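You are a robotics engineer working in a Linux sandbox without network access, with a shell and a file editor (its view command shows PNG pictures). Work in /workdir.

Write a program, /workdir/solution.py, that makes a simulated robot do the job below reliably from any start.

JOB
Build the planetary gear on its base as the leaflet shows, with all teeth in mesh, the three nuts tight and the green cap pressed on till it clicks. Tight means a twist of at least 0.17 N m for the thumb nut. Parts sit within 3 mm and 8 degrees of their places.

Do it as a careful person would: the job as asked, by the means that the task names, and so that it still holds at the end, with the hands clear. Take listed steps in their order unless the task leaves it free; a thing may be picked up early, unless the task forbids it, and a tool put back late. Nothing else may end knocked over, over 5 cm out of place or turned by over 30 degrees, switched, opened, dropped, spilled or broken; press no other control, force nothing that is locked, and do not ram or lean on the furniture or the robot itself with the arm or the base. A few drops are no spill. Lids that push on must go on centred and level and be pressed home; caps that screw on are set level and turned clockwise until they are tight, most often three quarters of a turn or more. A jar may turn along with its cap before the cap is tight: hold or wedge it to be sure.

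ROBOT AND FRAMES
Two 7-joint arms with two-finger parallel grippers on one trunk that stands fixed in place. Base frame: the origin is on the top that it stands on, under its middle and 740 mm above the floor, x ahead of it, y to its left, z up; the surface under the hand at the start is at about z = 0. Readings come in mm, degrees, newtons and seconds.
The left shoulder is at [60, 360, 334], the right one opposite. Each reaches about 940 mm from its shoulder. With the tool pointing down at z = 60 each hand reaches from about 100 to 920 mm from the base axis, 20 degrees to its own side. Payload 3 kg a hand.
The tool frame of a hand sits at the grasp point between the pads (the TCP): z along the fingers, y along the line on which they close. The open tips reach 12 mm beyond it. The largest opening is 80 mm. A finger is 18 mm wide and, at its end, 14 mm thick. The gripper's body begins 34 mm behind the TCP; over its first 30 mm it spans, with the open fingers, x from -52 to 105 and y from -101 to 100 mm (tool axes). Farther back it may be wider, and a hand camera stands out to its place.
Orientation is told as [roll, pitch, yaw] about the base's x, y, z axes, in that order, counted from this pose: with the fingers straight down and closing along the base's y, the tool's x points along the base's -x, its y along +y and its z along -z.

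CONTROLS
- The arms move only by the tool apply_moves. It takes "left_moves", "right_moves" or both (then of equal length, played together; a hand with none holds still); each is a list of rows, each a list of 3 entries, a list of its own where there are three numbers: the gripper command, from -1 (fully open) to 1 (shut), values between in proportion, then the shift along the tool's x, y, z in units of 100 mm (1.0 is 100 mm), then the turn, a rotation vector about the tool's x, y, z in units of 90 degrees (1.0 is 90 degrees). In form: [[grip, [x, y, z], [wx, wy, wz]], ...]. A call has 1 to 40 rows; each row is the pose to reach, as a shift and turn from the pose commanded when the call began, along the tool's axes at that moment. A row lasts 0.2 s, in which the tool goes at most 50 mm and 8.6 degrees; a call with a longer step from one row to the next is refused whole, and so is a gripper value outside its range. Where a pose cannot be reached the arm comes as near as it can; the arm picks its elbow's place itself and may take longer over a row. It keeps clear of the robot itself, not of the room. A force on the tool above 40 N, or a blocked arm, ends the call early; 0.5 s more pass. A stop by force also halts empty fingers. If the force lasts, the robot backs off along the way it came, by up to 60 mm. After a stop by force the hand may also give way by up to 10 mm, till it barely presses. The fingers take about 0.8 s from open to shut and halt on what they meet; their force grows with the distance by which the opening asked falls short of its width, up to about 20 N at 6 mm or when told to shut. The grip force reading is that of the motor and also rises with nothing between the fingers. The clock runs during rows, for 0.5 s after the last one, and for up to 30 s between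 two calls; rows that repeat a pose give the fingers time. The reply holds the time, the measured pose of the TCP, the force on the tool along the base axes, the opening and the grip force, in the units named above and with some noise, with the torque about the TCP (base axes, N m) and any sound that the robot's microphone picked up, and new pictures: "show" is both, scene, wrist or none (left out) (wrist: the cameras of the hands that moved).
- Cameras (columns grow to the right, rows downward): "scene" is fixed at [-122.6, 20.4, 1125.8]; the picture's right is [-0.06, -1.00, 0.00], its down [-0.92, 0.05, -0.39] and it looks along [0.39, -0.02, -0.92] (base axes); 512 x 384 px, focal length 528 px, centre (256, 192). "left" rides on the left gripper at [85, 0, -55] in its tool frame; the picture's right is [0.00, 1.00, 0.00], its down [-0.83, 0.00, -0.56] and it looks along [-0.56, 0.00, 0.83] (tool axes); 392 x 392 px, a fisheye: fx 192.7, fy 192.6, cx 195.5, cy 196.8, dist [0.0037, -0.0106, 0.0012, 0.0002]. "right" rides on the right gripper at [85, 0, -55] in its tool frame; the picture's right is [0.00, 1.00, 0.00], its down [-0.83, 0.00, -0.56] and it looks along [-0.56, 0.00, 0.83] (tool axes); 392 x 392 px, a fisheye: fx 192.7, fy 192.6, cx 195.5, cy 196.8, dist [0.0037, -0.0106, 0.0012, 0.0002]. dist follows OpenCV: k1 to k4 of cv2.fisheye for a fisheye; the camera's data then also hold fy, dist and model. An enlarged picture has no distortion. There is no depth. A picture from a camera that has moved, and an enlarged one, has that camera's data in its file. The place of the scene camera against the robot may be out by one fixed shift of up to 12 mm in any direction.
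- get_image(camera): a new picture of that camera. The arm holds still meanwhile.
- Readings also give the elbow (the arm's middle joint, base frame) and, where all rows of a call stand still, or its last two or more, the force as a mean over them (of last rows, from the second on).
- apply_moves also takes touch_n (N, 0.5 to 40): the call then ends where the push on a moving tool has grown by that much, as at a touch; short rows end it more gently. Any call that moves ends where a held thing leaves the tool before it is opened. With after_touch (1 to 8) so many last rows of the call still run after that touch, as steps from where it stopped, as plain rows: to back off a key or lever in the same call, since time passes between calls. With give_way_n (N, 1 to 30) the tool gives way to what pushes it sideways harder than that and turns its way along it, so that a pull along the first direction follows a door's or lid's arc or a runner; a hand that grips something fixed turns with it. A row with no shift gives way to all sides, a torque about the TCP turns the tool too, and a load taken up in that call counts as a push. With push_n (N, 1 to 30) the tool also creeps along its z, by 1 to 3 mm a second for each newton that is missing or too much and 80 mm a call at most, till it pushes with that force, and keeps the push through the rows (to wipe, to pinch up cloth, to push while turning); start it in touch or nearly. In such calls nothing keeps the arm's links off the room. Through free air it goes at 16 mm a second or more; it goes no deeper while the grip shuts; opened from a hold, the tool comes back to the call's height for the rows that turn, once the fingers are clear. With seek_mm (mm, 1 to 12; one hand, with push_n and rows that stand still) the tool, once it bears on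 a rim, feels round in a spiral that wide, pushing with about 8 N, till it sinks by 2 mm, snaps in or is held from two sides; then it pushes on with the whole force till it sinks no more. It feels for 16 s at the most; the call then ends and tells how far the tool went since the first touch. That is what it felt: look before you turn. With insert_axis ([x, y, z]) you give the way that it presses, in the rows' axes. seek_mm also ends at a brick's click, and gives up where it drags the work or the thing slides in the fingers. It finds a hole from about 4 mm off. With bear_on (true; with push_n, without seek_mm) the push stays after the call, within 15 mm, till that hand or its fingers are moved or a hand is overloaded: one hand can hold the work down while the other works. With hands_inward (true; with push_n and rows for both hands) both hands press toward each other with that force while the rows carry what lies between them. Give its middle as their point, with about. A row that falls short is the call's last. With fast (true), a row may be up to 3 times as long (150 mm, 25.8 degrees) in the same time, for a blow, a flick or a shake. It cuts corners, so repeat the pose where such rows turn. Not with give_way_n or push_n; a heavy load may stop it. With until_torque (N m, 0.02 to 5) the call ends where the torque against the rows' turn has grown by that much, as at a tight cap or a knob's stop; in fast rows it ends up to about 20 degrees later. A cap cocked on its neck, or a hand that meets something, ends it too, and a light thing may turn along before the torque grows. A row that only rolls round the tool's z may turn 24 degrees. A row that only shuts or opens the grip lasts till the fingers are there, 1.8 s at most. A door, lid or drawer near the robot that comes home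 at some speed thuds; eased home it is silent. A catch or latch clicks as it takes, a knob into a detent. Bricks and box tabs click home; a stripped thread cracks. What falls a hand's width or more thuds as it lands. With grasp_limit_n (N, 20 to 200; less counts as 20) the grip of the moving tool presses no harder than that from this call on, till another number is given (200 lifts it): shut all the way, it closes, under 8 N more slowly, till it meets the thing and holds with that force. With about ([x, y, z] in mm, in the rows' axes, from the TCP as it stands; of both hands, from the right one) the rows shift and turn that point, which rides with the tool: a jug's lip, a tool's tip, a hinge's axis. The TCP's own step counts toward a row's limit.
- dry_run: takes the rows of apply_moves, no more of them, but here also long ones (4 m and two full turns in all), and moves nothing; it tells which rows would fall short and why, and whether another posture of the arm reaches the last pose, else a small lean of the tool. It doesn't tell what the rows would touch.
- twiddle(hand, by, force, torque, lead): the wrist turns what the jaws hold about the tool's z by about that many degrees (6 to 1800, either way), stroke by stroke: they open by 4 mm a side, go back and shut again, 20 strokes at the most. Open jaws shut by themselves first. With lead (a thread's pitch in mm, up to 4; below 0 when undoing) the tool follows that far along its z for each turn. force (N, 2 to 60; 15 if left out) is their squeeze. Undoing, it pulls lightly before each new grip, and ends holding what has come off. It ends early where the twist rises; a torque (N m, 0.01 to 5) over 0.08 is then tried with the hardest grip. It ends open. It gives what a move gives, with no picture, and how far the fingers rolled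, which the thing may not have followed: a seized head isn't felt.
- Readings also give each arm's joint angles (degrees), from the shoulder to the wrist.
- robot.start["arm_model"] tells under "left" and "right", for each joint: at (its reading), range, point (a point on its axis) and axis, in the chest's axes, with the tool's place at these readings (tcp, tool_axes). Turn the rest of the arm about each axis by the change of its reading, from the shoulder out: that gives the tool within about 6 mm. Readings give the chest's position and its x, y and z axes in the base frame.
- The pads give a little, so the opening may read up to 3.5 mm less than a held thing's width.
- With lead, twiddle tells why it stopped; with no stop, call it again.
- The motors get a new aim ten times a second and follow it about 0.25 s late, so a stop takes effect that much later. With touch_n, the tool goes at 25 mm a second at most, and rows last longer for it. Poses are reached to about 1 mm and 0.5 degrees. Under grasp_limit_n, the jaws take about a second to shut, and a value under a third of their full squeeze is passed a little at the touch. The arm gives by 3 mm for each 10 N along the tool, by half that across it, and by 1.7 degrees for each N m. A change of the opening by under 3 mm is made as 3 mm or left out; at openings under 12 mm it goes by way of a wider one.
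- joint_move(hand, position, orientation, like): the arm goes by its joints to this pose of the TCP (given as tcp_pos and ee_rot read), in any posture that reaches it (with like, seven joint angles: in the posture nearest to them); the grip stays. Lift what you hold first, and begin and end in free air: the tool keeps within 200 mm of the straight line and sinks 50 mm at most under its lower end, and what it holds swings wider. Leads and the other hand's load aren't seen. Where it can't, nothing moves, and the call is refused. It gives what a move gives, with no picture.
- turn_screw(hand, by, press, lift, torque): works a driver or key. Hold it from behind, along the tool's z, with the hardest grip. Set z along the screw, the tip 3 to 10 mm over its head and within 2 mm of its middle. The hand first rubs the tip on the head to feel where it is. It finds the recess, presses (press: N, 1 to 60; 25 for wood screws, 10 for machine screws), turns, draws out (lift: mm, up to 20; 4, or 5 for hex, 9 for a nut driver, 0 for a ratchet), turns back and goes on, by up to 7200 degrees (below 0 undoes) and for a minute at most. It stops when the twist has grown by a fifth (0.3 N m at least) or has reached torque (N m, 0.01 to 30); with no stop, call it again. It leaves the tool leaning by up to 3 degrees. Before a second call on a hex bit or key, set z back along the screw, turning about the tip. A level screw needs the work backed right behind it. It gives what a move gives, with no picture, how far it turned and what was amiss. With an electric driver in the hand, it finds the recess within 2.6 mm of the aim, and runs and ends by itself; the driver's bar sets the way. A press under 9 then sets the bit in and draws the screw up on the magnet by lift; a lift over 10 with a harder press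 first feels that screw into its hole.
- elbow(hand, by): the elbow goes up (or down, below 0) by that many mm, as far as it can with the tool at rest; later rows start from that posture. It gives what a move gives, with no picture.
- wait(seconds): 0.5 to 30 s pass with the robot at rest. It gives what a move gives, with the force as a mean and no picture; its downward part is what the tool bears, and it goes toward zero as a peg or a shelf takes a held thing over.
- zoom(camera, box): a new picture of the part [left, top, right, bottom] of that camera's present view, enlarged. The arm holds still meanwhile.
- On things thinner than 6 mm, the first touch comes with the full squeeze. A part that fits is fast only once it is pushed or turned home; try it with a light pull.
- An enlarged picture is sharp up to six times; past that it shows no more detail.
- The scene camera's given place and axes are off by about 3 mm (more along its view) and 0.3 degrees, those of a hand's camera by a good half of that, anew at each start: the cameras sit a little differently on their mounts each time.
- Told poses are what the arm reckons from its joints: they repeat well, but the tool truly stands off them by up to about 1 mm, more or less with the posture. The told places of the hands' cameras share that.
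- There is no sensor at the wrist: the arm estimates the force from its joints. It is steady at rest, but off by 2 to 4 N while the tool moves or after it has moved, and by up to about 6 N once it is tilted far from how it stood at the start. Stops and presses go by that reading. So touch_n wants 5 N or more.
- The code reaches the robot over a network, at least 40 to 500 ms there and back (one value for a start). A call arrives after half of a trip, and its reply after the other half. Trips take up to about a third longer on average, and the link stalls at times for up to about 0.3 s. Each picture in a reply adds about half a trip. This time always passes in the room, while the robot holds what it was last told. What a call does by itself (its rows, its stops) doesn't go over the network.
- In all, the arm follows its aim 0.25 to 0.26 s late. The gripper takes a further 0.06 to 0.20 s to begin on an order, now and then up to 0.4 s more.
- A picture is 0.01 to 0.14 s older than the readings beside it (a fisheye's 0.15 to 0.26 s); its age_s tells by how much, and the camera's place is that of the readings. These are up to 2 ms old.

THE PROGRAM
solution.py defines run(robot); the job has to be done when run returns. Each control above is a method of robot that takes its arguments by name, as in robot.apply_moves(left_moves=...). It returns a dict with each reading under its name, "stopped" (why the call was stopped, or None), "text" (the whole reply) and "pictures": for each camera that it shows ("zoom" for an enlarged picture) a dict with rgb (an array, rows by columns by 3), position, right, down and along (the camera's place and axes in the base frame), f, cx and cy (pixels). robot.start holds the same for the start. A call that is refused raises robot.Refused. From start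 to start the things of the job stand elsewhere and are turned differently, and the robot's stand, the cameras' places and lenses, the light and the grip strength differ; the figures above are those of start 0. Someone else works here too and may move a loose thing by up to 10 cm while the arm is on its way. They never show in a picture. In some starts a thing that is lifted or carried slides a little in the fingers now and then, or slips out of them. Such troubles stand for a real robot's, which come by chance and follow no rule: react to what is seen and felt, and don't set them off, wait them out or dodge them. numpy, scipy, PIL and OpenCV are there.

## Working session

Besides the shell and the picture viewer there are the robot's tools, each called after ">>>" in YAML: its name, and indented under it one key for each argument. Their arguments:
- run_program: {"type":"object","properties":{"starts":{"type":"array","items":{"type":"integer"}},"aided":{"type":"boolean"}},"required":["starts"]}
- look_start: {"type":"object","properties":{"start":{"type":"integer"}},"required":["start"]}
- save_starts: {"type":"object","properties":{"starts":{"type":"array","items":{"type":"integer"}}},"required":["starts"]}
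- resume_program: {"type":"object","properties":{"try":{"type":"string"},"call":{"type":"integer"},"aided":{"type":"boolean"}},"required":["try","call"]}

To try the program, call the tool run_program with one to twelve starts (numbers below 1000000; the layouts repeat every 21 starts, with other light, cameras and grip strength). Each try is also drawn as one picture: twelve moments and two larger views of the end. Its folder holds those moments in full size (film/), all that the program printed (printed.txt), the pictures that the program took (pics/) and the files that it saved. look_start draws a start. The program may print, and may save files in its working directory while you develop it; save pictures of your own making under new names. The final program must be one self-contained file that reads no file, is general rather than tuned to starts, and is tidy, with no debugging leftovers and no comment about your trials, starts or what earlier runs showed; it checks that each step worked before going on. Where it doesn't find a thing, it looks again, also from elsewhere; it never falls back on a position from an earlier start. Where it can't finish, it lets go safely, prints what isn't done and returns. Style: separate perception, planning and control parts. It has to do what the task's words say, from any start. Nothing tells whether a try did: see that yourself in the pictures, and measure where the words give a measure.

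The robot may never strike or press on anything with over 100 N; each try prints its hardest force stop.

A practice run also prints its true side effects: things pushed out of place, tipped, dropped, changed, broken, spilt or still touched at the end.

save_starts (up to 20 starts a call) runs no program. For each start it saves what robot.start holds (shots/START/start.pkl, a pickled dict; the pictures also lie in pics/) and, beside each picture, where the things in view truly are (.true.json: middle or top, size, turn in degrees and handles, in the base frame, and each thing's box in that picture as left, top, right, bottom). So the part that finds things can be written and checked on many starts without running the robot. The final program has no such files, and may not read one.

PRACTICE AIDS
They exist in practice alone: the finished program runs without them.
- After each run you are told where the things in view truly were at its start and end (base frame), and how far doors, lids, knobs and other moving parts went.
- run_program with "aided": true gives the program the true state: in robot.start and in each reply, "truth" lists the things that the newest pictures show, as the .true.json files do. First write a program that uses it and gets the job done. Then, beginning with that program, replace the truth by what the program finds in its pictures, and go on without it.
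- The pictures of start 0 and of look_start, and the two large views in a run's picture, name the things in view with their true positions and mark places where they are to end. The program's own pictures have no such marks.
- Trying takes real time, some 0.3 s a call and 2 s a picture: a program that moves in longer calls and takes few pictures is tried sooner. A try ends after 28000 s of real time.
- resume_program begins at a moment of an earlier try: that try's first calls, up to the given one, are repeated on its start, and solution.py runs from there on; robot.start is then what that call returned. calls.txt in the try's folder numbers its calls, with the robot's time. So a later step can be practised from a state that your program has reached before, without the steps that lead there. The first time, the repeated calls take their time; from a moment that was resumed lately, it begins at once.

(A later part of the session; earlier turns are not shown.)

```bash
cd /workdir/dev; cat p0_head.py p1_geom.py p1b_parts.py
```

```text
"""Builds the two-stage planetary gear of the leaflet with two arms.

Parts: geometry (models of the parts and of the hand), perception (finding the
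parts and fitting their models to the hand cameras' pictures), planning (where
each part belongs, how to hold it), control (moving the arms), and the job.
Lengths are in mm, angles in degrees, forces in N.
"""
import copy
import itertools
import math
from functools import cached_property, partial

import cv2
import numpy as np
from scipy.spatial.transform import Rotation


# =============================================================================
# Geometry
# =============================================================================

UPRIGHT = np.array([0.0, 0.0, 1.0])


def rotation(vector):
    return Rotation.from_rotvec(vector, degrees=True).as_matrix()


def about_z(angle):
    return rotation([0.0, 0.0, angle])


def polar(radius, angle):
    return radius * np.array([math.cos(math.radians(angle)), math.sin(math.radians(angle)), 0.0])


def bearing(vector):
    return math.degrees(math.atan2(vector[1], vector[0]))


def wrap(angle, period=360.0):
    return (angle + period / 2) % period - period / 2


def norm(vector):
    return float(np.linalg.norm(vector))


class Pose:
    """A rigid placement: rotation matrix R and position p."""

    def __init__(self, R, p):
        self.R, self.p = np.array(R, float), np.array(p, float)

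    @staticmethod
    def upright(p, yaw=0.0):
        return Pose(about_z(yaw), p)

    def __matmul__(self, other):
        return Pose(self.R @ other.R, self.R @ other.p + self.p)

    def inverse(self):
        return Pose(self.R.T, -self.R.T @ self.p)

    def apply(self, points):
        return np.asarray(points, float) @ self.R.T + self.p

    def toward(self, other, share):
        """The pose that share of the way to the other."""
        turn = Rotation.from_matrix(other.R @ self.R.T).as_rotvec(degrees=True)
        return Pose(rotation(turn * share) @ self.R, self.p + (other.p - self.p) * share)

    def apart(self, other):
        """Distance and angle to the other pose."""
        return norm(other.p - self.p), math.degrees(Rotation.from_matrix(other.R @ self.R.T).magnitude())

    def shifted(self, shift):
        return Pose(self.R, self.p + shift)

    def raised(self, height):
        return self.shifted([0.0, 0.0, height])

    def turned(self, angle, centre=None):
        """Turned about the vertical through centre (default: its own position)."""
        centre = self.p if centre is None else centre
        return Pose(about_z(angle) @ self.R, centre + about_z(angle) @ (self.p - centre))

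    @property
    def yaw(self):
        return math.degrees(math.atan2(self.R[1, 0] - self.R[0, 1], self.R[0, 0] + self.R[1, 1]))

    @property
    def tilt(self):
        return math.degrees(math.acos(np.clip(self.R[2, 2], -1, 1)))


def circle(radius, centre=(0.0, 0.0), count=None):
    count = count or 4 * max(6, round(radius * 1.1))
    angles = np.arange(count) * 2 * np.pi / count
    return np.stack([np.cos(angles), np.sin(angles)], 1) * radius + np.asarray(centre)[:2]


def repeated(points, count):
    """The points, then their copies turned about the origin."""
    return np.vstack([np.asarray(points, float) @ about_z(360 * k / count)[:2, :2].T for k in range(count)])


def hexagon(across_flats):
    return repeated([[across_flats / 2, across_flats / math.sqrt(12)]], 6)


def rectangle(x0, x1, y0, y1):
    return np.array([[x0, y0], [x1, y0], [x1, y1], [x0, y1]], float)


def toothed(flank, count):
    """Gear outline with a tooth on the x axis; flank lists (radius, half width) from root to tip."""
    return repeated([(r, -w) for r, w in flank] + [(r, w) for r, w in flank[::-1]], count)


class Prism:
    """Upright prism from z0 to z1 with bevelled rims; the outline and the holes run counter-clockwise."""

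    CELL = 0.2

    def __init__(self, outline, z0, z1, holes=(), bevel=0.0, seen=True):
        self.loops = [outline] + [hole[::-1] for hole in holes]
        self.z0, self.z1, self.bevel, self.seen = z0, z1, bevel, seen
        self.corner = outline.min(0) - 2 * self.CELL
        self.mask = np.zeros(np.ceil(np.ptp(outline, axis=0) / self.CELL).astype(int)[::-1] + 5, np.uint8)
        cv2.fillPoly(self.mask, [np.round((loop - self.corner) / self.CELL * 16).astype(np.int32)
                                 for loop in self.loops], 1, shift=4)
        self.middle = (outline.min(0) + outline.max(0)) / 2
        self.reach = np.linalg.norm(outline - self.middle, axis=1).max()

    def covers(self, xy):
        cell = np.round((xy - self.corner) / self.CELL).astype(int)
        rows, columns = self.mask.shape
        return self.mask[np.clip(cell[..., 1], 0, rows - 1), np.clip(cell[..., 0], 0, columns - 1)] > 0

    def contains(self, points):
        return self.covers(points[:, :2]) & (points[:, 2] > self.z0) & (points[:, 2] < self.z1)

    def hides(self, points, eye):
        """Which of the points this prism hides from the eye."""
        rays = eye - points
        rise = np.where(np.abs(rays[:, 2]) < 1e-6, 1e-6, rays[:, 2])
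        ends = np.sort(np.clip((np.array([[self.z0], [self.z1]]) - points[:, 2]) / rise, 0, 1), axis=0)
        first, last = (points[:, :2] + rays[:, :2] * end[:, None] for end in ends)
        lengths = np.linalg.norm(last - first, axis=1)
        near = (ends[1] > ends[0]) & (np.linalg.norm((first + last) / 2 - self.middle, axis=1)
                                      < self.reach + lengths / 2)
        hidden = np.zeros(len(points), bool)
        if near.any():
            steps = np.linspace(0, 1, int(np.clip(lengths[near].max() / 0.8, 3, 60)))[:, None, None]
            hidden[near] = self.covers(first[near] + (last - first)[near] * steps).any(0)
        return hidden


class Shape:
    """A solid made of prisms, with sample points along its edges."""

    GAP = 0.45

    def __init__(self, prisms, spacing=1.5):
        self.prisms, self.spacing = prisms, spacing
        rims = [self._rim(prism, loop, top) for prism in prisms if prism.seen
                for loop in prism.loops for top in (True, False)]
        self.rims = np.concatenate(rims, axis=1) if rims else np.zeros((5, 0, 3))
        self.radius = max(np.linalg.norm(prism.loops[0], axis=1).max() for prism in prisms)
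        self.height = max(prism.z1 for prism in prisms)

    def contains(self, points):
        return np.any([prism.contains(points) for prism in self.prisms], axis=0)

    def covers(self, xy):
        return np.any([prism.covers(xy) for prism in self.prisms], axis=0)

    @cached_property
    def surface(self):
        """Points on the solid's tops and sides, for keeping the hand off it."""
        points = []
        for prism in self.prisms:
            step = min(max(4.0, prism.reach / 12), 12.0)
            span = np.arange(-prism.reach, prism.reach, step)
            top = np.stack(np.meshgrid(span, span), -1).reshape(-1, 2) + prism.middle
            rim = np.vstack([np.linspace(a, b, math.ceil(norm(b - a) / step), endpoint=False)
                             for loop in prism.loops for a, b in zip(loop, np.roll(loop, -1, axis=0))])
            layers = [(top[prism.covers(top)], prism.z1)] + [(rim, z) for z in np.arange(prism.z1, prism.z0, -15)]
            points += [np.c_[xy, np.full(len(xy), z)] for xy, z in layers]
        return np.vstack(points)

    def _rim(self, prism, loop, top):
        """Along one level edge: points, tangents, probes (points just outside), and the bevel's
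        depth along the normals of the wall and of the flat."""
        sides = np.roll(loop, -1, axis=0) - loop
        lengths = np.linalg.norm(sides, axis=1)
        counts = np.maximum(np.round(lengths / self.spacing), 1).astype(int)
        side = np.repeat(np.arange(len(loop)), counts)
        along = np.concatenate([(np.arange(n) + 0.5) / n for n in counts])[:, None]
        points = np.c_[loop[side] + sides[side] * along, np.full(len(side), prism.z1 if top else prism.z0)]
        tangents = np.c_[sides[side] / lengths[side, None], np.zeros(len(side))]
        wall, flat = np.cross(tangents, UPRIGHT), np.tile(UPRIGHT if top else -UPRIGHT, (len(side), 1))
        beside, across, beyond = (self.contains(points + self.GAP * step) for step in (wall - flat, wall + flat, flat - wall))
        real = ~beside & (across == beyond) & ~(across & top)
        bevel = prism.bevel * ~across[:, None]
        return np.array([points, tangents, points + self.GAP * (wall + UPRIGHT), bevel * wall, bevel * flat])[:, real]

    def _rims_from(self, eye):
        """A bevelled rim shows as the bevel's outer edge; where it faces the eye it is vague, and counts less."""
        points, tangents, probes, wall, flat = self.rims
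        sees_wall, sees_flat, sees_bevel = (((eye - points) * normal).sum(1) > 0 for normal in (wall, flat, wall + flat))
        vague = sees_wall & sees_flat
        share = np.where(vague, 0.5, sees_flat == sees_bevel)[:, None]
        rims = np.array([points - share * flat - (1 - share) * wall, tangents, probes])
        return rims[:, ~vague | (np.arange(len(vague)) % 4 == 0)]

    def edges(self, eye):
        """The rims, and the upright edges that are outlines as seen from the eye."""
        found = [self._rims_from(eye)]
        for prism in self.prisms:
            for loop in prism.loops if prism.seen and prism.z1 - prism.z0 > 2 * self.spacing else ():
                sides = np.roll(loop, -1, axis=0) - loop
                normals = sides[:, ::-1] * [1, -1] / np.linalg.norm(sides, axis=1)[:, None]
                facing = ((eye[:2] - loop) * normals).sum(1) > 0
                before = np.roll(normals, 1, axis=0)
                turning = (facing != np.roll(facing, 1)) & ((before * sides).sum(1) < 0)
                outward = (normals + before)[turning]
                outward *= self.GAP / np.linalg.norm(outward, axis=1)[:, None]
                heights = np.arange(prism.z0 + self.spacing, prism.z1 - self.spacing / 2, self.spacing)
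                points = np.c_[np.tile(loop[turning], (len(heights), 1)), np.repeat(heights, turning.sum())]
                probes = points + np.c_[np.tile(outward, (len(heights), 1)), np.zeros(len(points))]
                upright = np.array([points, np.tile([0.0, 0.0, 1.0], (len(points), 1)), probes])
                found.append(upright[:, ~self.contains(probes)])
        return np.concatenate(found, axis=1)


class Body:
    """A shape at a pose."""

    def __init__(self, shape, pose):
        self.shape, self.pose = shape, pose

    def hides(self, points, eye):
        inverse = self.pose.inverse()
        points, eye = inverse.apply(points), inverse.apply(eye)
        hidden = np.zeros(len(points), bool)
        for prism in self.shape.prisms:
            hidden |= prism.hides(points, eye)
        return hidden

    @property
    def surface(self):
        return self.pose.apply(self.shape.surface)


def thrice(make):
    return [make(angle) for angle in (0, 120, 240)]


# Every part stands on z = 0 of its own frame, with a tooth, arm, lug or flat on its x axis.
PIN_CIRCLE, POST_CIRCLE = 36.0, 74.0
PLATE_TOP, POST_TOP, STAGE_HEIGHT = 12.0, 88.0, 25.0
BASE_FEET = 2.0
GEAR = [Prism(circle(14.5, count=48), 0.0, 10.0),
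        Prism(toothed([(13.5, 2.0), (17.5, 2.3), (20.35, 1.03)], 12), 1.2, 8.8),
        Prism(toothed([(13.5, 1.2), (19.9, 0.3)], 12), 0.2, 9.8, seen=False)]


def carrier_outline():
    corner = [(39 + 6 * math.sin(a), -2 - 6 * math.cos(a)) for a in np.linspace(0, np.pi / 2, 5)]
    hub = [polar(14.1, angle)[:2] for angle in np.linspace(34.6, 85.4, 6)]
    return repeated(corner + [(x, -y) for x, y in corner[::-1]] + hub, 3)


def lug(angle, height):
    centre = polar(POST_CIRCLE, angle)
    return Prism(circle(9.5, centre), 0.0, height, [circle(3.55, centre)], 0.5)


def post(angle):
    centre = polar(POST_CIRCLE, angle)
    return [Prism(circle(2.92, centre), PLATE_TOP, 70.5), Prism(circle(3.1, centre), 70.5, POST_TOP, bevel=1.0)]


SHAPES = {
    "base": Shape([Prism(rectangle(-80.1, 98.1, -89.9, 89.9), 0.0, PLATE_TOP, bevel=1.0),
                   Prism(circle(7.4), PLATE_TOP, 25.8, bevel=1.0)] + sum(thrice(post), [])
                  + [Prism(circle(5.0, (x, y), 16), PLATE_TOP, 14.1) for x in (-68.3, 86.2) for y in (-78, 78)], 2.0),
    "bush": Shape([Prism(circle(14.0), 0.0, 9.0, [circle(7.8)], 0.6)]),
    "carrier": Shape([Prism(carrier_outline(), 0.0, 5.0, [hexagon(15.5)])]
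                     + thrice(lambda a: Prism(circle(4.0, polar(PIN_CIRCLE, a)), 5.0, 22.0, bevel=2.0))),
    "ring": Shape([Prism(circle(66.05, count=144), 15.0, 25.0, [circle(57.2, count=144)]),
                   Prism(circle(60.0), 16.0, 23.8, [toothed([(52.0, 3.15), (58.0, 1.3)], 36) @ about_z(5)[:2, :2].T])]
                  + thrice(lambda a: lug(a, 25.0)), 2.5),
    "planet": Shape(GEAR + [Prism(circle(9.0), 10.0, 18.0, [circle(4.3)], 0.6)]),
    "sun": Shape(GEAR + [Prism(circle(12.0), 10.0, 19.8, bevel=0.6), Prism(hexagon(15.0), 19.8, 24.9, bevel=0.4)]),
    "bridge": Shape([Prism(circle(22.0), 10.2, 15.0, [circle(14.2)])]
                    + thrice(lambda a: Prism(rectangle(17, 68, -8.05, 8.05) @ about_z(a)[:2, :2].T, 10.2, 15.0))
                    + thrice(lambda a: lug(a, 15.0)), 2.0),
    "nut": Shape([Prism(circle(12.25), 4.0, 13.2, [circle(3.45)], 0.5), Prism(circle(7.5), 0.0, 4.0, [circle(3.45)])]),
    "wheel": Shape([Prism(circle(25.85), 16.0, 28.0, [circle(7.65)], 0.5), Prism(circle(13.8), 0.0, 16.0)]),
    "cap": Shape([Prism(circle(10.8), 5.3, 15.3, bevel=0.8), Prism(circle(6.7), 0.0, 5.3)], 1.0),
}
LEAFLET = Shape([Prism(rectangle(0, 302, -211, 211), -3.0, 0.0, seen=False)])
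LEAFLET_LEAN = Pose(rotation([0, -60, 0]), [0, 0, 4])
COLUMN = Shape([Prism(circle(80.0, count=32), 0.0, 330.0, seen=False)])
COUNT = {"bush": 1, "carrier": 2, "ring": 2, "planet": 6, "sun": 2, "bridge": 1, "nut": 3, "wheel": 1, "cap": 1}
PERIOD = {"carrier": 120, "ring": 120, "bridge": 120, "planet": 30, "sun": 60, "wheel": 20}    # others are round


class Part(Body):
    def __init__(self, kind, pose):
        super().__init__(SHAPES[kind], pose)
        self.kind = kind


# The hand, in its tool frame (z along the fingers).
TIP = 12.0
DOWN = np.diag([-1.0, 1.0, -1.0])


def hand_boxes(opening):
    """Boxes (x0, x1, y0, y1, lowest z) that enclose the hand; each runs on up to the wrist."""
    half = opening / 2
    boxes = [(-20, 20, -102, 102, -34), (-52, -26, -17, 17, -38), (70, 106, -12, 12, -44),
             (20, 72, -5, 5, -66), (-55, 55, -55, 55, -98)]
    for side in (-1, 1):
        boxes += [(-9, 9, *sorted((side * half, side * (half + 14.5))), TIP),
                  (-12, 12, *sorted((side * half, side * (half + 27))), -8)]
    return np.array(boxes, float)


def finger_body(tool, opening):
    """The fingers and the palm, as things that block the hand camera's view."""
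    half = opening / 2
    prisms = [Prism(rectangle(-20, 20, -102, 102), -60, -32, seen=False)]
    for side in (-1, 1):
        prisms += [Prism(rectangle(-10, 10, *sorted((side * (half - 0.7), side * (half + 15)))), -10, TIP, seen=False),
                   Prism(rectangle(-13, 13, *sorted((side * (half + 1), side * (half + 28)))), -32, -3, seen=False)]
    return Body(Shape(prisms), tool)


class PadOutline:
    """The edges of the wide open pads that the hand camera sees, as (y, z) ends in the plane x = 9."""

    SEGMENTS = [((49.3, 8.0), (49.3, -3.5)), ((48.0, -6.3), (41.0, -12.5)),
                ((41.5, 9.7), (48.0, 9.7)), ((34.5, -14.3), (38.0, -14.3))]
    prisms = ()

    def edges(self, eye):
        points, tangents = [], []
        for (first, last), side in itertools.product(self.SEGMENTS, (-1, 1)):
            first, last = (np.array([9.0, side * y, z]) for y, z in (first, last))
            count = round(norm(last - first) / 0.7)
            points.append(np.linspace(first, last, count))
            tangents.append(np.tile((last - first) / norm(last - first), (count, 1)))
        return np.array([np.vstack(points), np.vstack(tangents), np.vstack(points)])
```

```bash
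cd /workdir/dev; cat p2_view.py p3_find.py
```

```text
# =============================================================================
# Perception: pictures and model fitting
# =============================================================================

def sample(image, pixels):
    cells = np.clip(np.round(pixels), 0, np.array(image.shape[1::-1]) - 1).astype(int)
    return image[cells[..., 1], cells[..., 0]]


class View:
    """A picture with its camera: pose (columns: right, down, along) and lens."""

    BINS = 12
    FISHEYE_RIM = 1.05
    OPPONENTS = np.array([[0.33, 0.33, 0.33], [0.7, -0.7, 0.0], [0.35, 0.35, -0.7]], np.float32)

    def __init__(self, picture, pose):
        self.rgb, self.pose = picture["rgb"], pose
        self.focal = np.array([picture["f"], picture.get("fy", picture["f"])])
        self.centre = np.array([picture["cx"], picture["cy"]]) - 0.5
        self.distortion = picture["dist"] if picture.get("model") == "fisheye" else None
        self.valid = np.ones(self.rgb.shape[:2], bool)
        if self.distortion is not None:
            rows, columns = np.indices(self.valid.shape)
            self.valid = np.hypot(columns - self.centre[0], rows - self.centre[1]) < self.FISHEYE_RIM * self.focal[0]

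    def project(self, points):
        local = (np.asarray(points, float) - self.pose.p) @ self.pose.R
        if self.distortion is None:
            return self.centre + self.focal * local[..., :2] / np.maximum(local[..., 2:], 1e-3)
        radius = np.maximum(np.linalg.norm(local[..., :2], axis=-1, keepdims=True), 1e-9)
        angle = np.arctan2(radius, local[..., 2:])
        bent = angle * (1 + sum(k * angle ** (2 * n + 2) for n, k in enumerate(self.distortion)))
        return self.centre + self.focal * local[..., :2] * bent / radius

    def shows(self, pixels, margin=3):
        size = np.array(self.rgb.shape[1::-1])
        return ((pixels >= margin) & (pixels <= size - 1 - margin)).all(-1) & sample(self.valid, pixels)

    def scale(self, point):
        """Pixels per mm around a point."""
        pixels = self.project(point + np.vstack([np.zeros(3), np.eye(3)]))
        return norm(pixels[1:] - pixels[0]) / math.sqrt(2)

    @cached_property
    def gradients(self):
        image = cv2.GaussianBlur(np.sqrt(self.rgb.astype(np.float32) + 25) @ self.OPPONENTS.T, (0, 0), 0.9)
        return [cv2.Scharr(image, cv2.CV_32F, *order, scale=25 / 32) for order in ((1, 0), (0, 1))]

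    @cached_property
    def faint(self):
        """Edge strength that just stands out from the picture's grain."""
        gx, gy = self.gradients
        strength = np.sqrt((gx ** 2 + gy ** 2).sum(-1))
        return 1.0 + 2.5 * float(np.percentile(strength[self.valid], 30))

    def edge_maps(self, slack):
        """For each direction, how surely such an edge lies within slack pixels (0 to 1)."""
        gx, gy = self.gradients
        total = (gx ** 2 + gy ** 2).sum(-1) + 1e-6
        maps = []
        for angle in np.arange(self.BINS) * np.pi / self.BINS:
            across = ((gx * math.cos(angle) + gy * math.sin(angle)) ** 2).sum(-1)
            strength = np.sqrt(across) * (across / total) ** 3
            sure = strength / (strength + 2 * self.faint)
            if slack > 0.7:
                size = 2 * round(slack) + 1
                sure = (sure + cv2.dilate(sure, cv2.getStructuringElement(cv2.MORPH_ELLIPSE, (size, size)))) / 2
            maps.append(np.pad((sure * self.valid)[1:-1, 1:-1], 1))
        return np.array(maps)

    def edge_strength(self, pixels, normals):
        """Strength of the picture's edges across the normals, at pixels (rows) x (columns) x 2."""
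        grid = pixels.astype(np.float32)
        gx, gy = (cv2.remap(g, grid[..., 0], grid[..., 1], cv2.INTER_CUBIC) for g in self.gradients)
        across = ((gx * normals[:, None, :1] + gy * normals[:, None, 1:]) ** 2).sum(-1)
        return np.sqrt(across) * across / ((gx ** 2 + gy ** 2).sum(-1) + 1e-6)

    def trace(self, points, tangents):
        """Pixels of edge points, and the edges' normals in the picture."""
        pixels = self.project(points)
        along = self.project(points + 0.1 * tangents) - pixels
        return pixels, along[:, ::-1] * [1, -1] / np.maximum(np.linalg.norm(along, axis=1), 1e-9)[:, None]


def visible_edges(view, body, others=(), everywhere=False):
    """Points and tangents, in the body's frame, of the edges that the view shows (or would, were it wider)."""
    eye = view.pose.p
    points, tangents, probes = body.shape.edges(body.pose.inverse().apply(eye))
    probes = body.pose.apply(probes)
    rays = (probes - eye) / np.linalg.norm(probes - eye, axis=1)[:, None]
    seen = np.abs((rays * (tangents @ body.pose.R.T)).sum(1)) < 0.993
    if not everywhere:
        seen &= view.shows(view.project(probes))
    for blocker in [body] + [other for other in others if other is not body]:
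        seen[seen] = ~blocker.hides(probes[seen], eye)
    return points[seen], tangents[seen]


def edge_offsets(view, pixels, normals, reach):
    """For each pixel, the offset along its normal to the likeliest edge, and that edge's strength."""
    offsets = np.arange(-math.ceil(2 * reach) - 1, math.ceil(2 * reach) + 2) / 2
    strength = view.edge_strength(pixels[:, None] + normals[:, None] * offsets[:, None], normals)
    before, middle, after = strength[:, :-2], strength[:, 1:-1], strength[:, 2:]
    merit = np.sqrt(middle) * ((middle >= before) & (middle > after)) * np.exp(-(offsets[1:-1] / reach) ** 2)
    best = np.arange(len(pixels)), merit.argmax(1)
    fraction = (before - after)[best] / np.minimum(2 * (before - 2 * middle + after)[best], -1e-6)
    return offsets[1:-1][best[1]] + np.clip(fraction, -0.5, 0.5) / 2, middle[best] * (merit[best] > 0)


def search(view, bodies, others, shifts, turns, slack, points=500, everywhere=False):
    """Moves the bodies together by that turn (about the first one) and shift at which their edges
    fall best on the picture's. slack (mm) is how far an edge may be off. Returns the score, 0 to 1."""
    starts = [body.pose for body in bodies]
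    centre = starts[0].p
    maps = view.edge_maps(slack * view.scale(centre))
    best = (0.0, starts)
    for turn in turns:
        poses = [Pose(turn @ start.R, centre + turn @ (start.p - centre)) for start in starts]
        for body, pose in zip(bodies, poses):
            body.pose = pose
        edges = [visible_edges(view, body, list(bodies) + list(others), everywhere) for body in bodies]
        spots = np.vstack([pose.apply(p) for pose, (p, _) in zip(poses, edges)])
        tangents = np.vstack([t @ pose.R.T for pose, (_, t) in zip(poses, edges)])
        if len(spots) < 12:
            continue
        every = slice(None, None, 1 + len(spots) // points)
        pixels, normals = view.trace(spots[every], tangents[every])
        bins = np.round(np.arctan2(normals[:, 1], normals[:, 0]) / np.pi * view.BINS).astype(int) % view.BINS
        slopes = np.stack([view.project(spots[every] + step) - pixels for step in np.eye(3)], 1)
        scores = sum(sample(maps[b], pixel + shifts @ slope) for b, pixel, slope in zip(bins, pixels, slopes)) / len(bins)
        if scores.max() > best[0]:
            best = (float(scores.max()), [pose.shifted(shifts[scores.argmax()]) for pose in poses])
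    for body, pose in zip(bodies, best[1]):
        body.pose = pose
    return best[0]


def grid(step, *spans):
    """Shifts on a grid; each span is a vector, covered in both directions."""
    axes = [np.outer(np.linspace(-1, 1, 2 * math.ceil(norm(span) / step) + 1), span) for span in spans]
    return np.array([sum(parts) for parts in itertools.product(*axes)])


def turns_about(axis, span, step):
    return [rotation(np.asarray(axis) * angle) for angle in np.arange(-span, span + step / 2, step)]


class Freedom:
    """A small motion that some bodies may have made together, away from where they are expected.
    spread: standard deviations of the shifts along and the turns about the frame's axes."""

    def __init__(self, bodies, spread, frame):
        self.bodies, self.frame = bodies, frame
        self.spread = np.maximum(np.array(spread, float), 1e-3)
        self.amount = np.zeros(6)

    def slopes(self, points):
        """Motion of the points for each unit of the six amounts."""
        axes = self.frame.R.T[:, None]
        return np.concatenate([np.broadcast_to(axes, (3, len(points), 3)),
                               np.cross(axes, points - self.frame.p) * np.pi / 180])

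    def advance(self, step):
        self.amount += step
        motion = self.frame @ Pose(rotation(step[3:]), step[:3]) @ self.frame.inverse()
        for body in self.bodies:
            body.pose = motion @ body.pose
        self.frame = self.frame.shifted(self.frame.R @ step[:3])


def refine(view, freedoms, others=(), reaches=(1.6, 1.2, 0.9, 0.7, 0.5, 0.5, 0.5)):
    """Fits the bodies of the freedoms to the picture's edges, looking within reaches (mm) of them.
    Returns, for each body, the share of its visible edges that the picture bears out."""
    bodies = list({id(body): body for freedom in freedoms for body in freedom.bodies}.values())
    prior = np.concatenate([freedom.spread ** -2 for freedom in freedoms])
    support = {}
    for stage, reach in enumerate(reaches):
        if stage % 3 == 0:
            edges = [visible_edges(view, body, bodies + list(others)) for body in bodies]
        matrix = np.diag(prior)
        pull = -prior * np.concatenate([freedom.amount for freedom in freedoms])
        for body, (points, tangents) in zip(bodies, edges):
            support[body] = 0.0
            if len(points) < 8:
                continue
            points = body.pose.apply(points)
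            pixels, normals = view.trace(points, tangents @ body.pose.R.T)
            scale = view.scale(points.mean(0))
            window = max(reach * scale, 1.0 + reach)
            offsets, strength = edge_offsets(view, pixels, normals, window)
            noise = max(0.3, 0.1 * scale) * math.sqrt(max(1.0, len(points) / 80))
            weights = (np.clip(strength / view.faint - 0.5, 0, 3) / 3
                       / (1 + (offsets / (0.6 * window)) ** 2) ** 2 / noise ** 2)
            gain = np.stack([((view.project(points + 0.1 * step) - pixels) * normals).sum(1) * 10
                             for step in np.eye(3)], 1)
            slopes = np.concatenate([(freedom.slopes(points) * gain).sum(-1) * (body in freedom.bodies)
                                     for freedom in freedoms])
            matrix += slopes * weights @ slopes.T
            pull += slopes @ (weights * offsets)
            support[body] = float(np.mean((strength > view.faint) & (np.abs(offsets) < max(0.9, 0.4 * scale))))
        for freedom, step in zip(freedoms, np.linalg.solve(matrix, pull).reshape(-1, 6)):
            freedom.advance(step)
    return support


# =============================================================================
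# Perception: finding things on the table
# =============================================================================

PAINT = {    # hue from, hue to, least saturation, relative to the grey of the table
    "ring": (195, 250, 0.22), "bridge": (10, 30, 0.55), "planet": (31, 58, 0.42), "sun": (-18, 11, 0.42),
    "cap": (95, 175, 0.28), "nut": (33, 58, 0.4), "bush": (12, 34, 0.3)}
SEARCH_ORDER = ("ring", "bridge", "wheel", "planet", "sun", "cap", "nut", "bush", "carrier")
LEAST_SCORE = {"planet": 0.78, "carrier": 0.3}
TABLE_HALF_WIDTH = 595.0


def level_grid(span, step):
    return grid(step, [span, 0, 0], [0, span, 0])


class Overhead(View):
    """A hand camera's picture, redrawn as if the camera looked straight down at the table."""

    CELL = 2.0

    def __init__(self, view, blockers):
        eye = view.pose.p
        reach = 1.35 * eye[2]
        xs = np.arange(max(60, eye[0] - reach), min(700, eye[0] + reach), self.CELL)
        ys = np.arange(eye[1] - reach, eye[1] + reach, self.CELL)
        self.floor = np.stack(np.broadcast_arrays(xs[:, None], ys, 0.0), -1)
        pixels = view.project(self.floor).astype(np.float32)
        picture = {"rgb": cv2.remap(view.rgb, pixels[..., 0], pixels[..., 1], cv2.INTER_CUBIC),
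                   "f": eye[2] / self.CELL, "cx": (eye[1] - ys[0]) / self.CELL + 0.5,
                   "cy": (eye[0] - xs[0]) / self.CELL + 0.5}
        super().__init__(picture, Pose([[0, 1, 0], [1, 0, 0], [0, 0, -1]], eye))
        self.valid = view.shows(pixels)
        self.slant = np.linalg.norm(self.floor - eye, axis=-1) / eye[2]
        for body in blockers:
            self.leave_out(body)
        smooth = cv2.GaussianBlur(self.rgb.astype(np.float32), (0, 0), 0.8)
        grey = np.median(smooth[self.valid & (self.slant < 1.12)], axis=0)
        self.hue, self.saturation, self.value = cv2.split(cv2.cvtColor(smooth / grey, cv2.COLOR_RGB2HSV))

    def leave_out(self, body, margin=3):
        """Marks what a known body covers, and margin (cells) around it, as not to be searched."""
        hidden = body.hides(self.floor.reshape(-1, 3), self.pose.p).reshape(self.valid.shape)
        self.valid &= cv2.dilate(hidden.astype(np.uint8), np.ones((2 * margin + 1,) * 2, np.uint8)) == 0

    def painted(self, kind):
        """Where the picture has the kind's colour; the wheel and the leaflet are white."""
        if kind not in PAINT:
            return (self.value > 1.35) & (self.saturation < 0.25)
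        first, last, least = PAINT[kind]
        return ((self.hue - first) % 360 < last - first) & (self.saturation > least) & (self.value > 0.4)

    def by_colour(self, kind):
        """The patch of the kind's colour that is most like its footprint: (score, part)."""
        shape = SHAPES[kind]
        span = np.arange(-math.ceil(shape.radius / self.CELL) - 5, math.ceil(shape.radius / self.CELL) + 6)
        xy = np.stack(np.meshgrid(span, span), -1) * self.CELL * (1 - shape.height / self.pose.p[2])
        share = np.mean([shape.covers(xy @ about_z(angle)[:2, :2]) for angle in range(0, 120, 7)], axis=0)
        painted = self.painted(kind).astype(np.float32)
        match = (cv2.filter2D(painted * self.valid, -1, share / (share ** 2).sum())
                 - cv2.filter2D(painted, -1, (share == 0) / (share == 0).sum())) / self.slant ** 0.5
        cell = np.unravel_index(match.argmax(), match.shape)
        middle = self.floor[cell] + (self.pose.p - self.floor[cell]) * 0.7 * shape.height / self.pose.p[2]
        return float(match[cell]), Part(kind, Pose.upright(middle * [1, 1, 0]))

    def by_outline(self, kind, turns):
        """The place where the kind's edges fall best on the picture's: (score, part)."""
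        places = self.floor[::2, ::2][(self.valid & (self.slant < 1.45))[::2, ::2]]
        if not len(places):
            return 0.0, None
        part = Part(kind, Pose.upright(places[np.linalg.norm(places - self.pose.p, axis=1).argmin()]))
        search(self, [part], [], places - part.pose.p, turns, 2.5, points=160, everywhere=True)
        return self.settle(part, 4.0, turns_about(UPRIGHT, 6, 2)), part

    def settle(self, part, span, turns):
        return search(self, [part], [], level_grid(span, 1.0), turns, 0.0, everywhere=True)


def find_base(overheads):
    score, base = max((top.by_outline("base", turns_about(UPRIGHT, 12, 3)) for top in overheads),
                      key=lambda found: found[0])
    return Part("base", base.pose.raised(BASE_FEET)) if score > 0.3 else None


def find_leaflet(overheads):
    """The leaflet's white board: bright just inside its foot and sides, and not just outside."""
    foot = [(0, y, 0) for y in range(-200, 201, 20)]
    sides = [(x, y, 0) for x in range(10, 130, 15) for y in (-211, 211)]
    inward = np.array([(6, 0, 0)] * len(foot) + [(0, -6 * np.sign(y), 0) for _, y, _ in sides])
    border = np.array(foot + sides)
    places = np.array(list(itertools.product(np.arange(400, 640, 4.0), np.arange(-360, 360, 5.0), [0.0])))
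    best = (0.0, None)
    for yaw in np.arange(-15, 15.1, 1.5):
        pose = Pose.upright(np.zeros(3), yaw) @ LEAFLET_LEAN
        scores = np.zeros(len(places))
        for top, sign in itertools.product(overheads, (1, -1)):
            pixels = top.project(places[:, None] + pose.apply(border + sign * inward))
            scores += sign * sample(np.pad((top.painted("leaflet") & top.valid)[1:-1, 1:-1], 1), pixels).mean(1)
        if scores.max() > best[0]:
            best = (scores.max(), Body(LEAFLET, pose.shifted(places[scores.argmax()])))
    return best[1] if best[0] > 0.3 else None


def find_parts(overheads, base, known, wanted):
    """Up to wanted[kind] parts of each kind that lie around the base, other than the known bodies."""
    parts, overheads = [], [copy.copy(top) for top in overheads]
    for top in overheads:
        top.valid = top.valid & (np.abs(top.floor[..., 1] - base.pose.p[1]) < TABLE_HALF_WIDTH)
        for body in known:
            top.leave_out(body, 4)
    for kind in SEARCH_ORDER:
        turns = turns_about(UPRIGHT, PERIOD.get(kind, 0) / 2, 5)
        if kind == "carrier":
            for top in overheads:
                top.leave_out(base, 1)
        for _ in range(wanted[kind]):
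            sightings = [(*(top.by_outline(kind, turns[::2]) if kind == "carrier" else top.by_colour(kind)), top)
                         for top in overheads]
            score, part, top = max(sightings, key=lambda found: found[0])
            if score < LEAST_SCORE.get(kind, 0.45):
                break
            if kind != "carrier":
                top.settle(part, 10.0 if kind == "bridge" else 4.0, turns)
                if base.shape.covers(base.pose.inverse().apply(part.pose.p)[:2]):
                    part.pose = part.pose.shifted((top.pose.p - part.pose.p) * (BASE_FEET + PLATE_TOP) / top.pose.p[2])
            parts.append(part)
            for top in overheads:
                top.leave_out(part)
    return parts


# =============================================================================
# Perception: close looks
# =============================================================================

SUN_HEXAGON = Shape(SHAPES["sun"].prisms[-1:], 0.8)


def tell_hexagon(view, sun, others):
    """A sun's teeth repeat twice as often as the flats of its hexagon: picks the turn that fits those."""
    top = Body(SUN_HEXAGON, sun.pose)
    search(view, [top], others, level_grid(0.3, 0.3), [np.eye(3), rotation(30 * sun.pose.R[:, 2])], 0.0)
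    sun.pose = Pose(top.pose.R, sun.pose.p)


def tell_facets(view, wheel):
    """Turns the wheel's model so that one of the 18 faint ridges on its rim lies on its x axis."""
    angles = np.radians(np.arange(0, 360, 2.0))
    outward = np.c_[np.cos(angles), np.sin(angles), 0 * angles] @ wheel.pose.R.T
    rim = wheel.pose.raised(wheel.shape.height - 0.5).p + wheel.shape.radius * outward
    pixels, normals = view.trace(rim, np.cross(UPRIGHT, outward))
    gain = ((view.project(rim + outward) - pixels) * normals).sum(1)
    offsets, strength = edge_offsets(view, pixels, normals, 0.6 * view.scale(wheel.pose.p))
    usable = (((view.pose.p - rim) * outward).sum(1) < 0) & (strength > view.faint)
    wave = (np.clip(offsets / gain, -0.4, 0.4) * np.exp(18j * angles))[usable].sum()
    wheel.pose = wheel.pose.turned(np.angle(wave, deg=True) / 18)


def locate_loose(view, part, others):
    """Fits a part that lies flat, near where it is thought to be. Returns its support, 0 to 1."""
    turns = {"planet": (15, 3), "sun": (15, 3), "carrier": (15, 3), "ring": (8, 1), "bridge": (8, 1)}
    search(view, [part], others, level_grid(12.0, 1.0), turns_about(UPRIGHT, *turns.get(part.kind, (0, 1))), 0.6)
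    turn = 3.0 if part.kind in turns else 0.0
    height = part.pose.p[2]
    support = refine(view, [Freedom([part], [2, 2, 0.5, 0.1, 0.1, turn], part.pose)], others)[part]
    part.pose = Pose.upright([*part.pose.p[:2], height], part.pose.yaw)
    if part.kind == "sun":
        tell_hexagon(view, part, others)
    if part.kind == "wheel":
        tell_facets(view, part)
    return support


def locate_gear(view, base, built, others, doubt=2.5):
    """Fits the base with what is built on it; doubt (mm) tells how far off it may be. Returns the supports."""
    bodies = [base] + list(built)
    search(view, bodies, others, level_grid(doubt, 0.7), turns_about(UPRIGHT, 2.0 * (doubt > 4), 1.0), 0.4)
    whole = Freedom(bodies, [1.5, 1.5, 0.5, 0.1, 0.1, 0.6], base.pose.raised(40))
    each = [Freedom([part], play_of(part.kind), part.pose) for part in built]
    return refine(view, [whole] + each, others)


def play_of(kind):
    """How far a part in the gear may have shifted and turned since it was last seen."""
    turn = {"ring": 0.2, "bridge": 0.2, "carrier": 1.0, "planet": 2.0, "sun": 2.0}.get(kind, 0.0)
    return [0.3, 0.3, 0.1, 0.1, 0.1, turn]


def height_of_nut(view, nut, bridge, others):
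    """How far the nut, which is on one of the posts, stands above the bridge."""
    seats = [bridge.pose.apply(polar(POST_CIRCLE, angle) + bridge.shape.height * UPRIGHT) for angle in (0, 120, 240)]
    seat = min(seats, key=lambda seat: norm(seat - nut.pose.p))
    nut.pose = Pose.upright(seat)
    search(view, [nut], others, grid(0.3, 9 * UPRIGHT, 1.5 * view.pose.R[:, 0]), [np.eye(3)], 0.3)
    return nut.pose.p[2] - seat[2]


def locate_held(view, part, tool, others):
    """Fits the part in the fingers. Returns its support, and whether it has slid or swung in them."""
    expected = part.pose
    twist = {"planet": 9, "sun": 3, "carrier": 4, "ring": 3, "bridge": 2}.get(part.kind, 0)
    twists = turns_about(UPRIGHT, twist, max(twist / 3, 0.1))
    sag = 1.0 if part.shape.radius > 40 else 0.15
    along, across, down = tool.R.T

    search(view, [part], others, grid(0.5, 1.5 * down, 0.5 * across), twists, 0.3)
    firm = refine(view, [Freedom([part], [0.4, 0.3, 0.7, sag, sag, twist], tool)], others)[part]
    still, part.pose = part.pose, expected
    swings = [swing @ turn for swing in turns_about(across, 18, 3) for turn in twists[::3]]
    search(view, [part], others, grid(1.0, 10 * along, 8 * down, 1.0 * across), swings, 0.6)
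    free = refine(view, [Freedom([part], [3.0, 0.5, 3.0, 1.5, 3.0, twist], tool)], others)[part]

    far = part.pose.apart(expected)[0] > 3.0 or part.pose.tilt - still.tilt > 2.5
    if free > firm + (0.04 if far else 0.12):
        return free, True
    part.pose = still
    return firm, False
```

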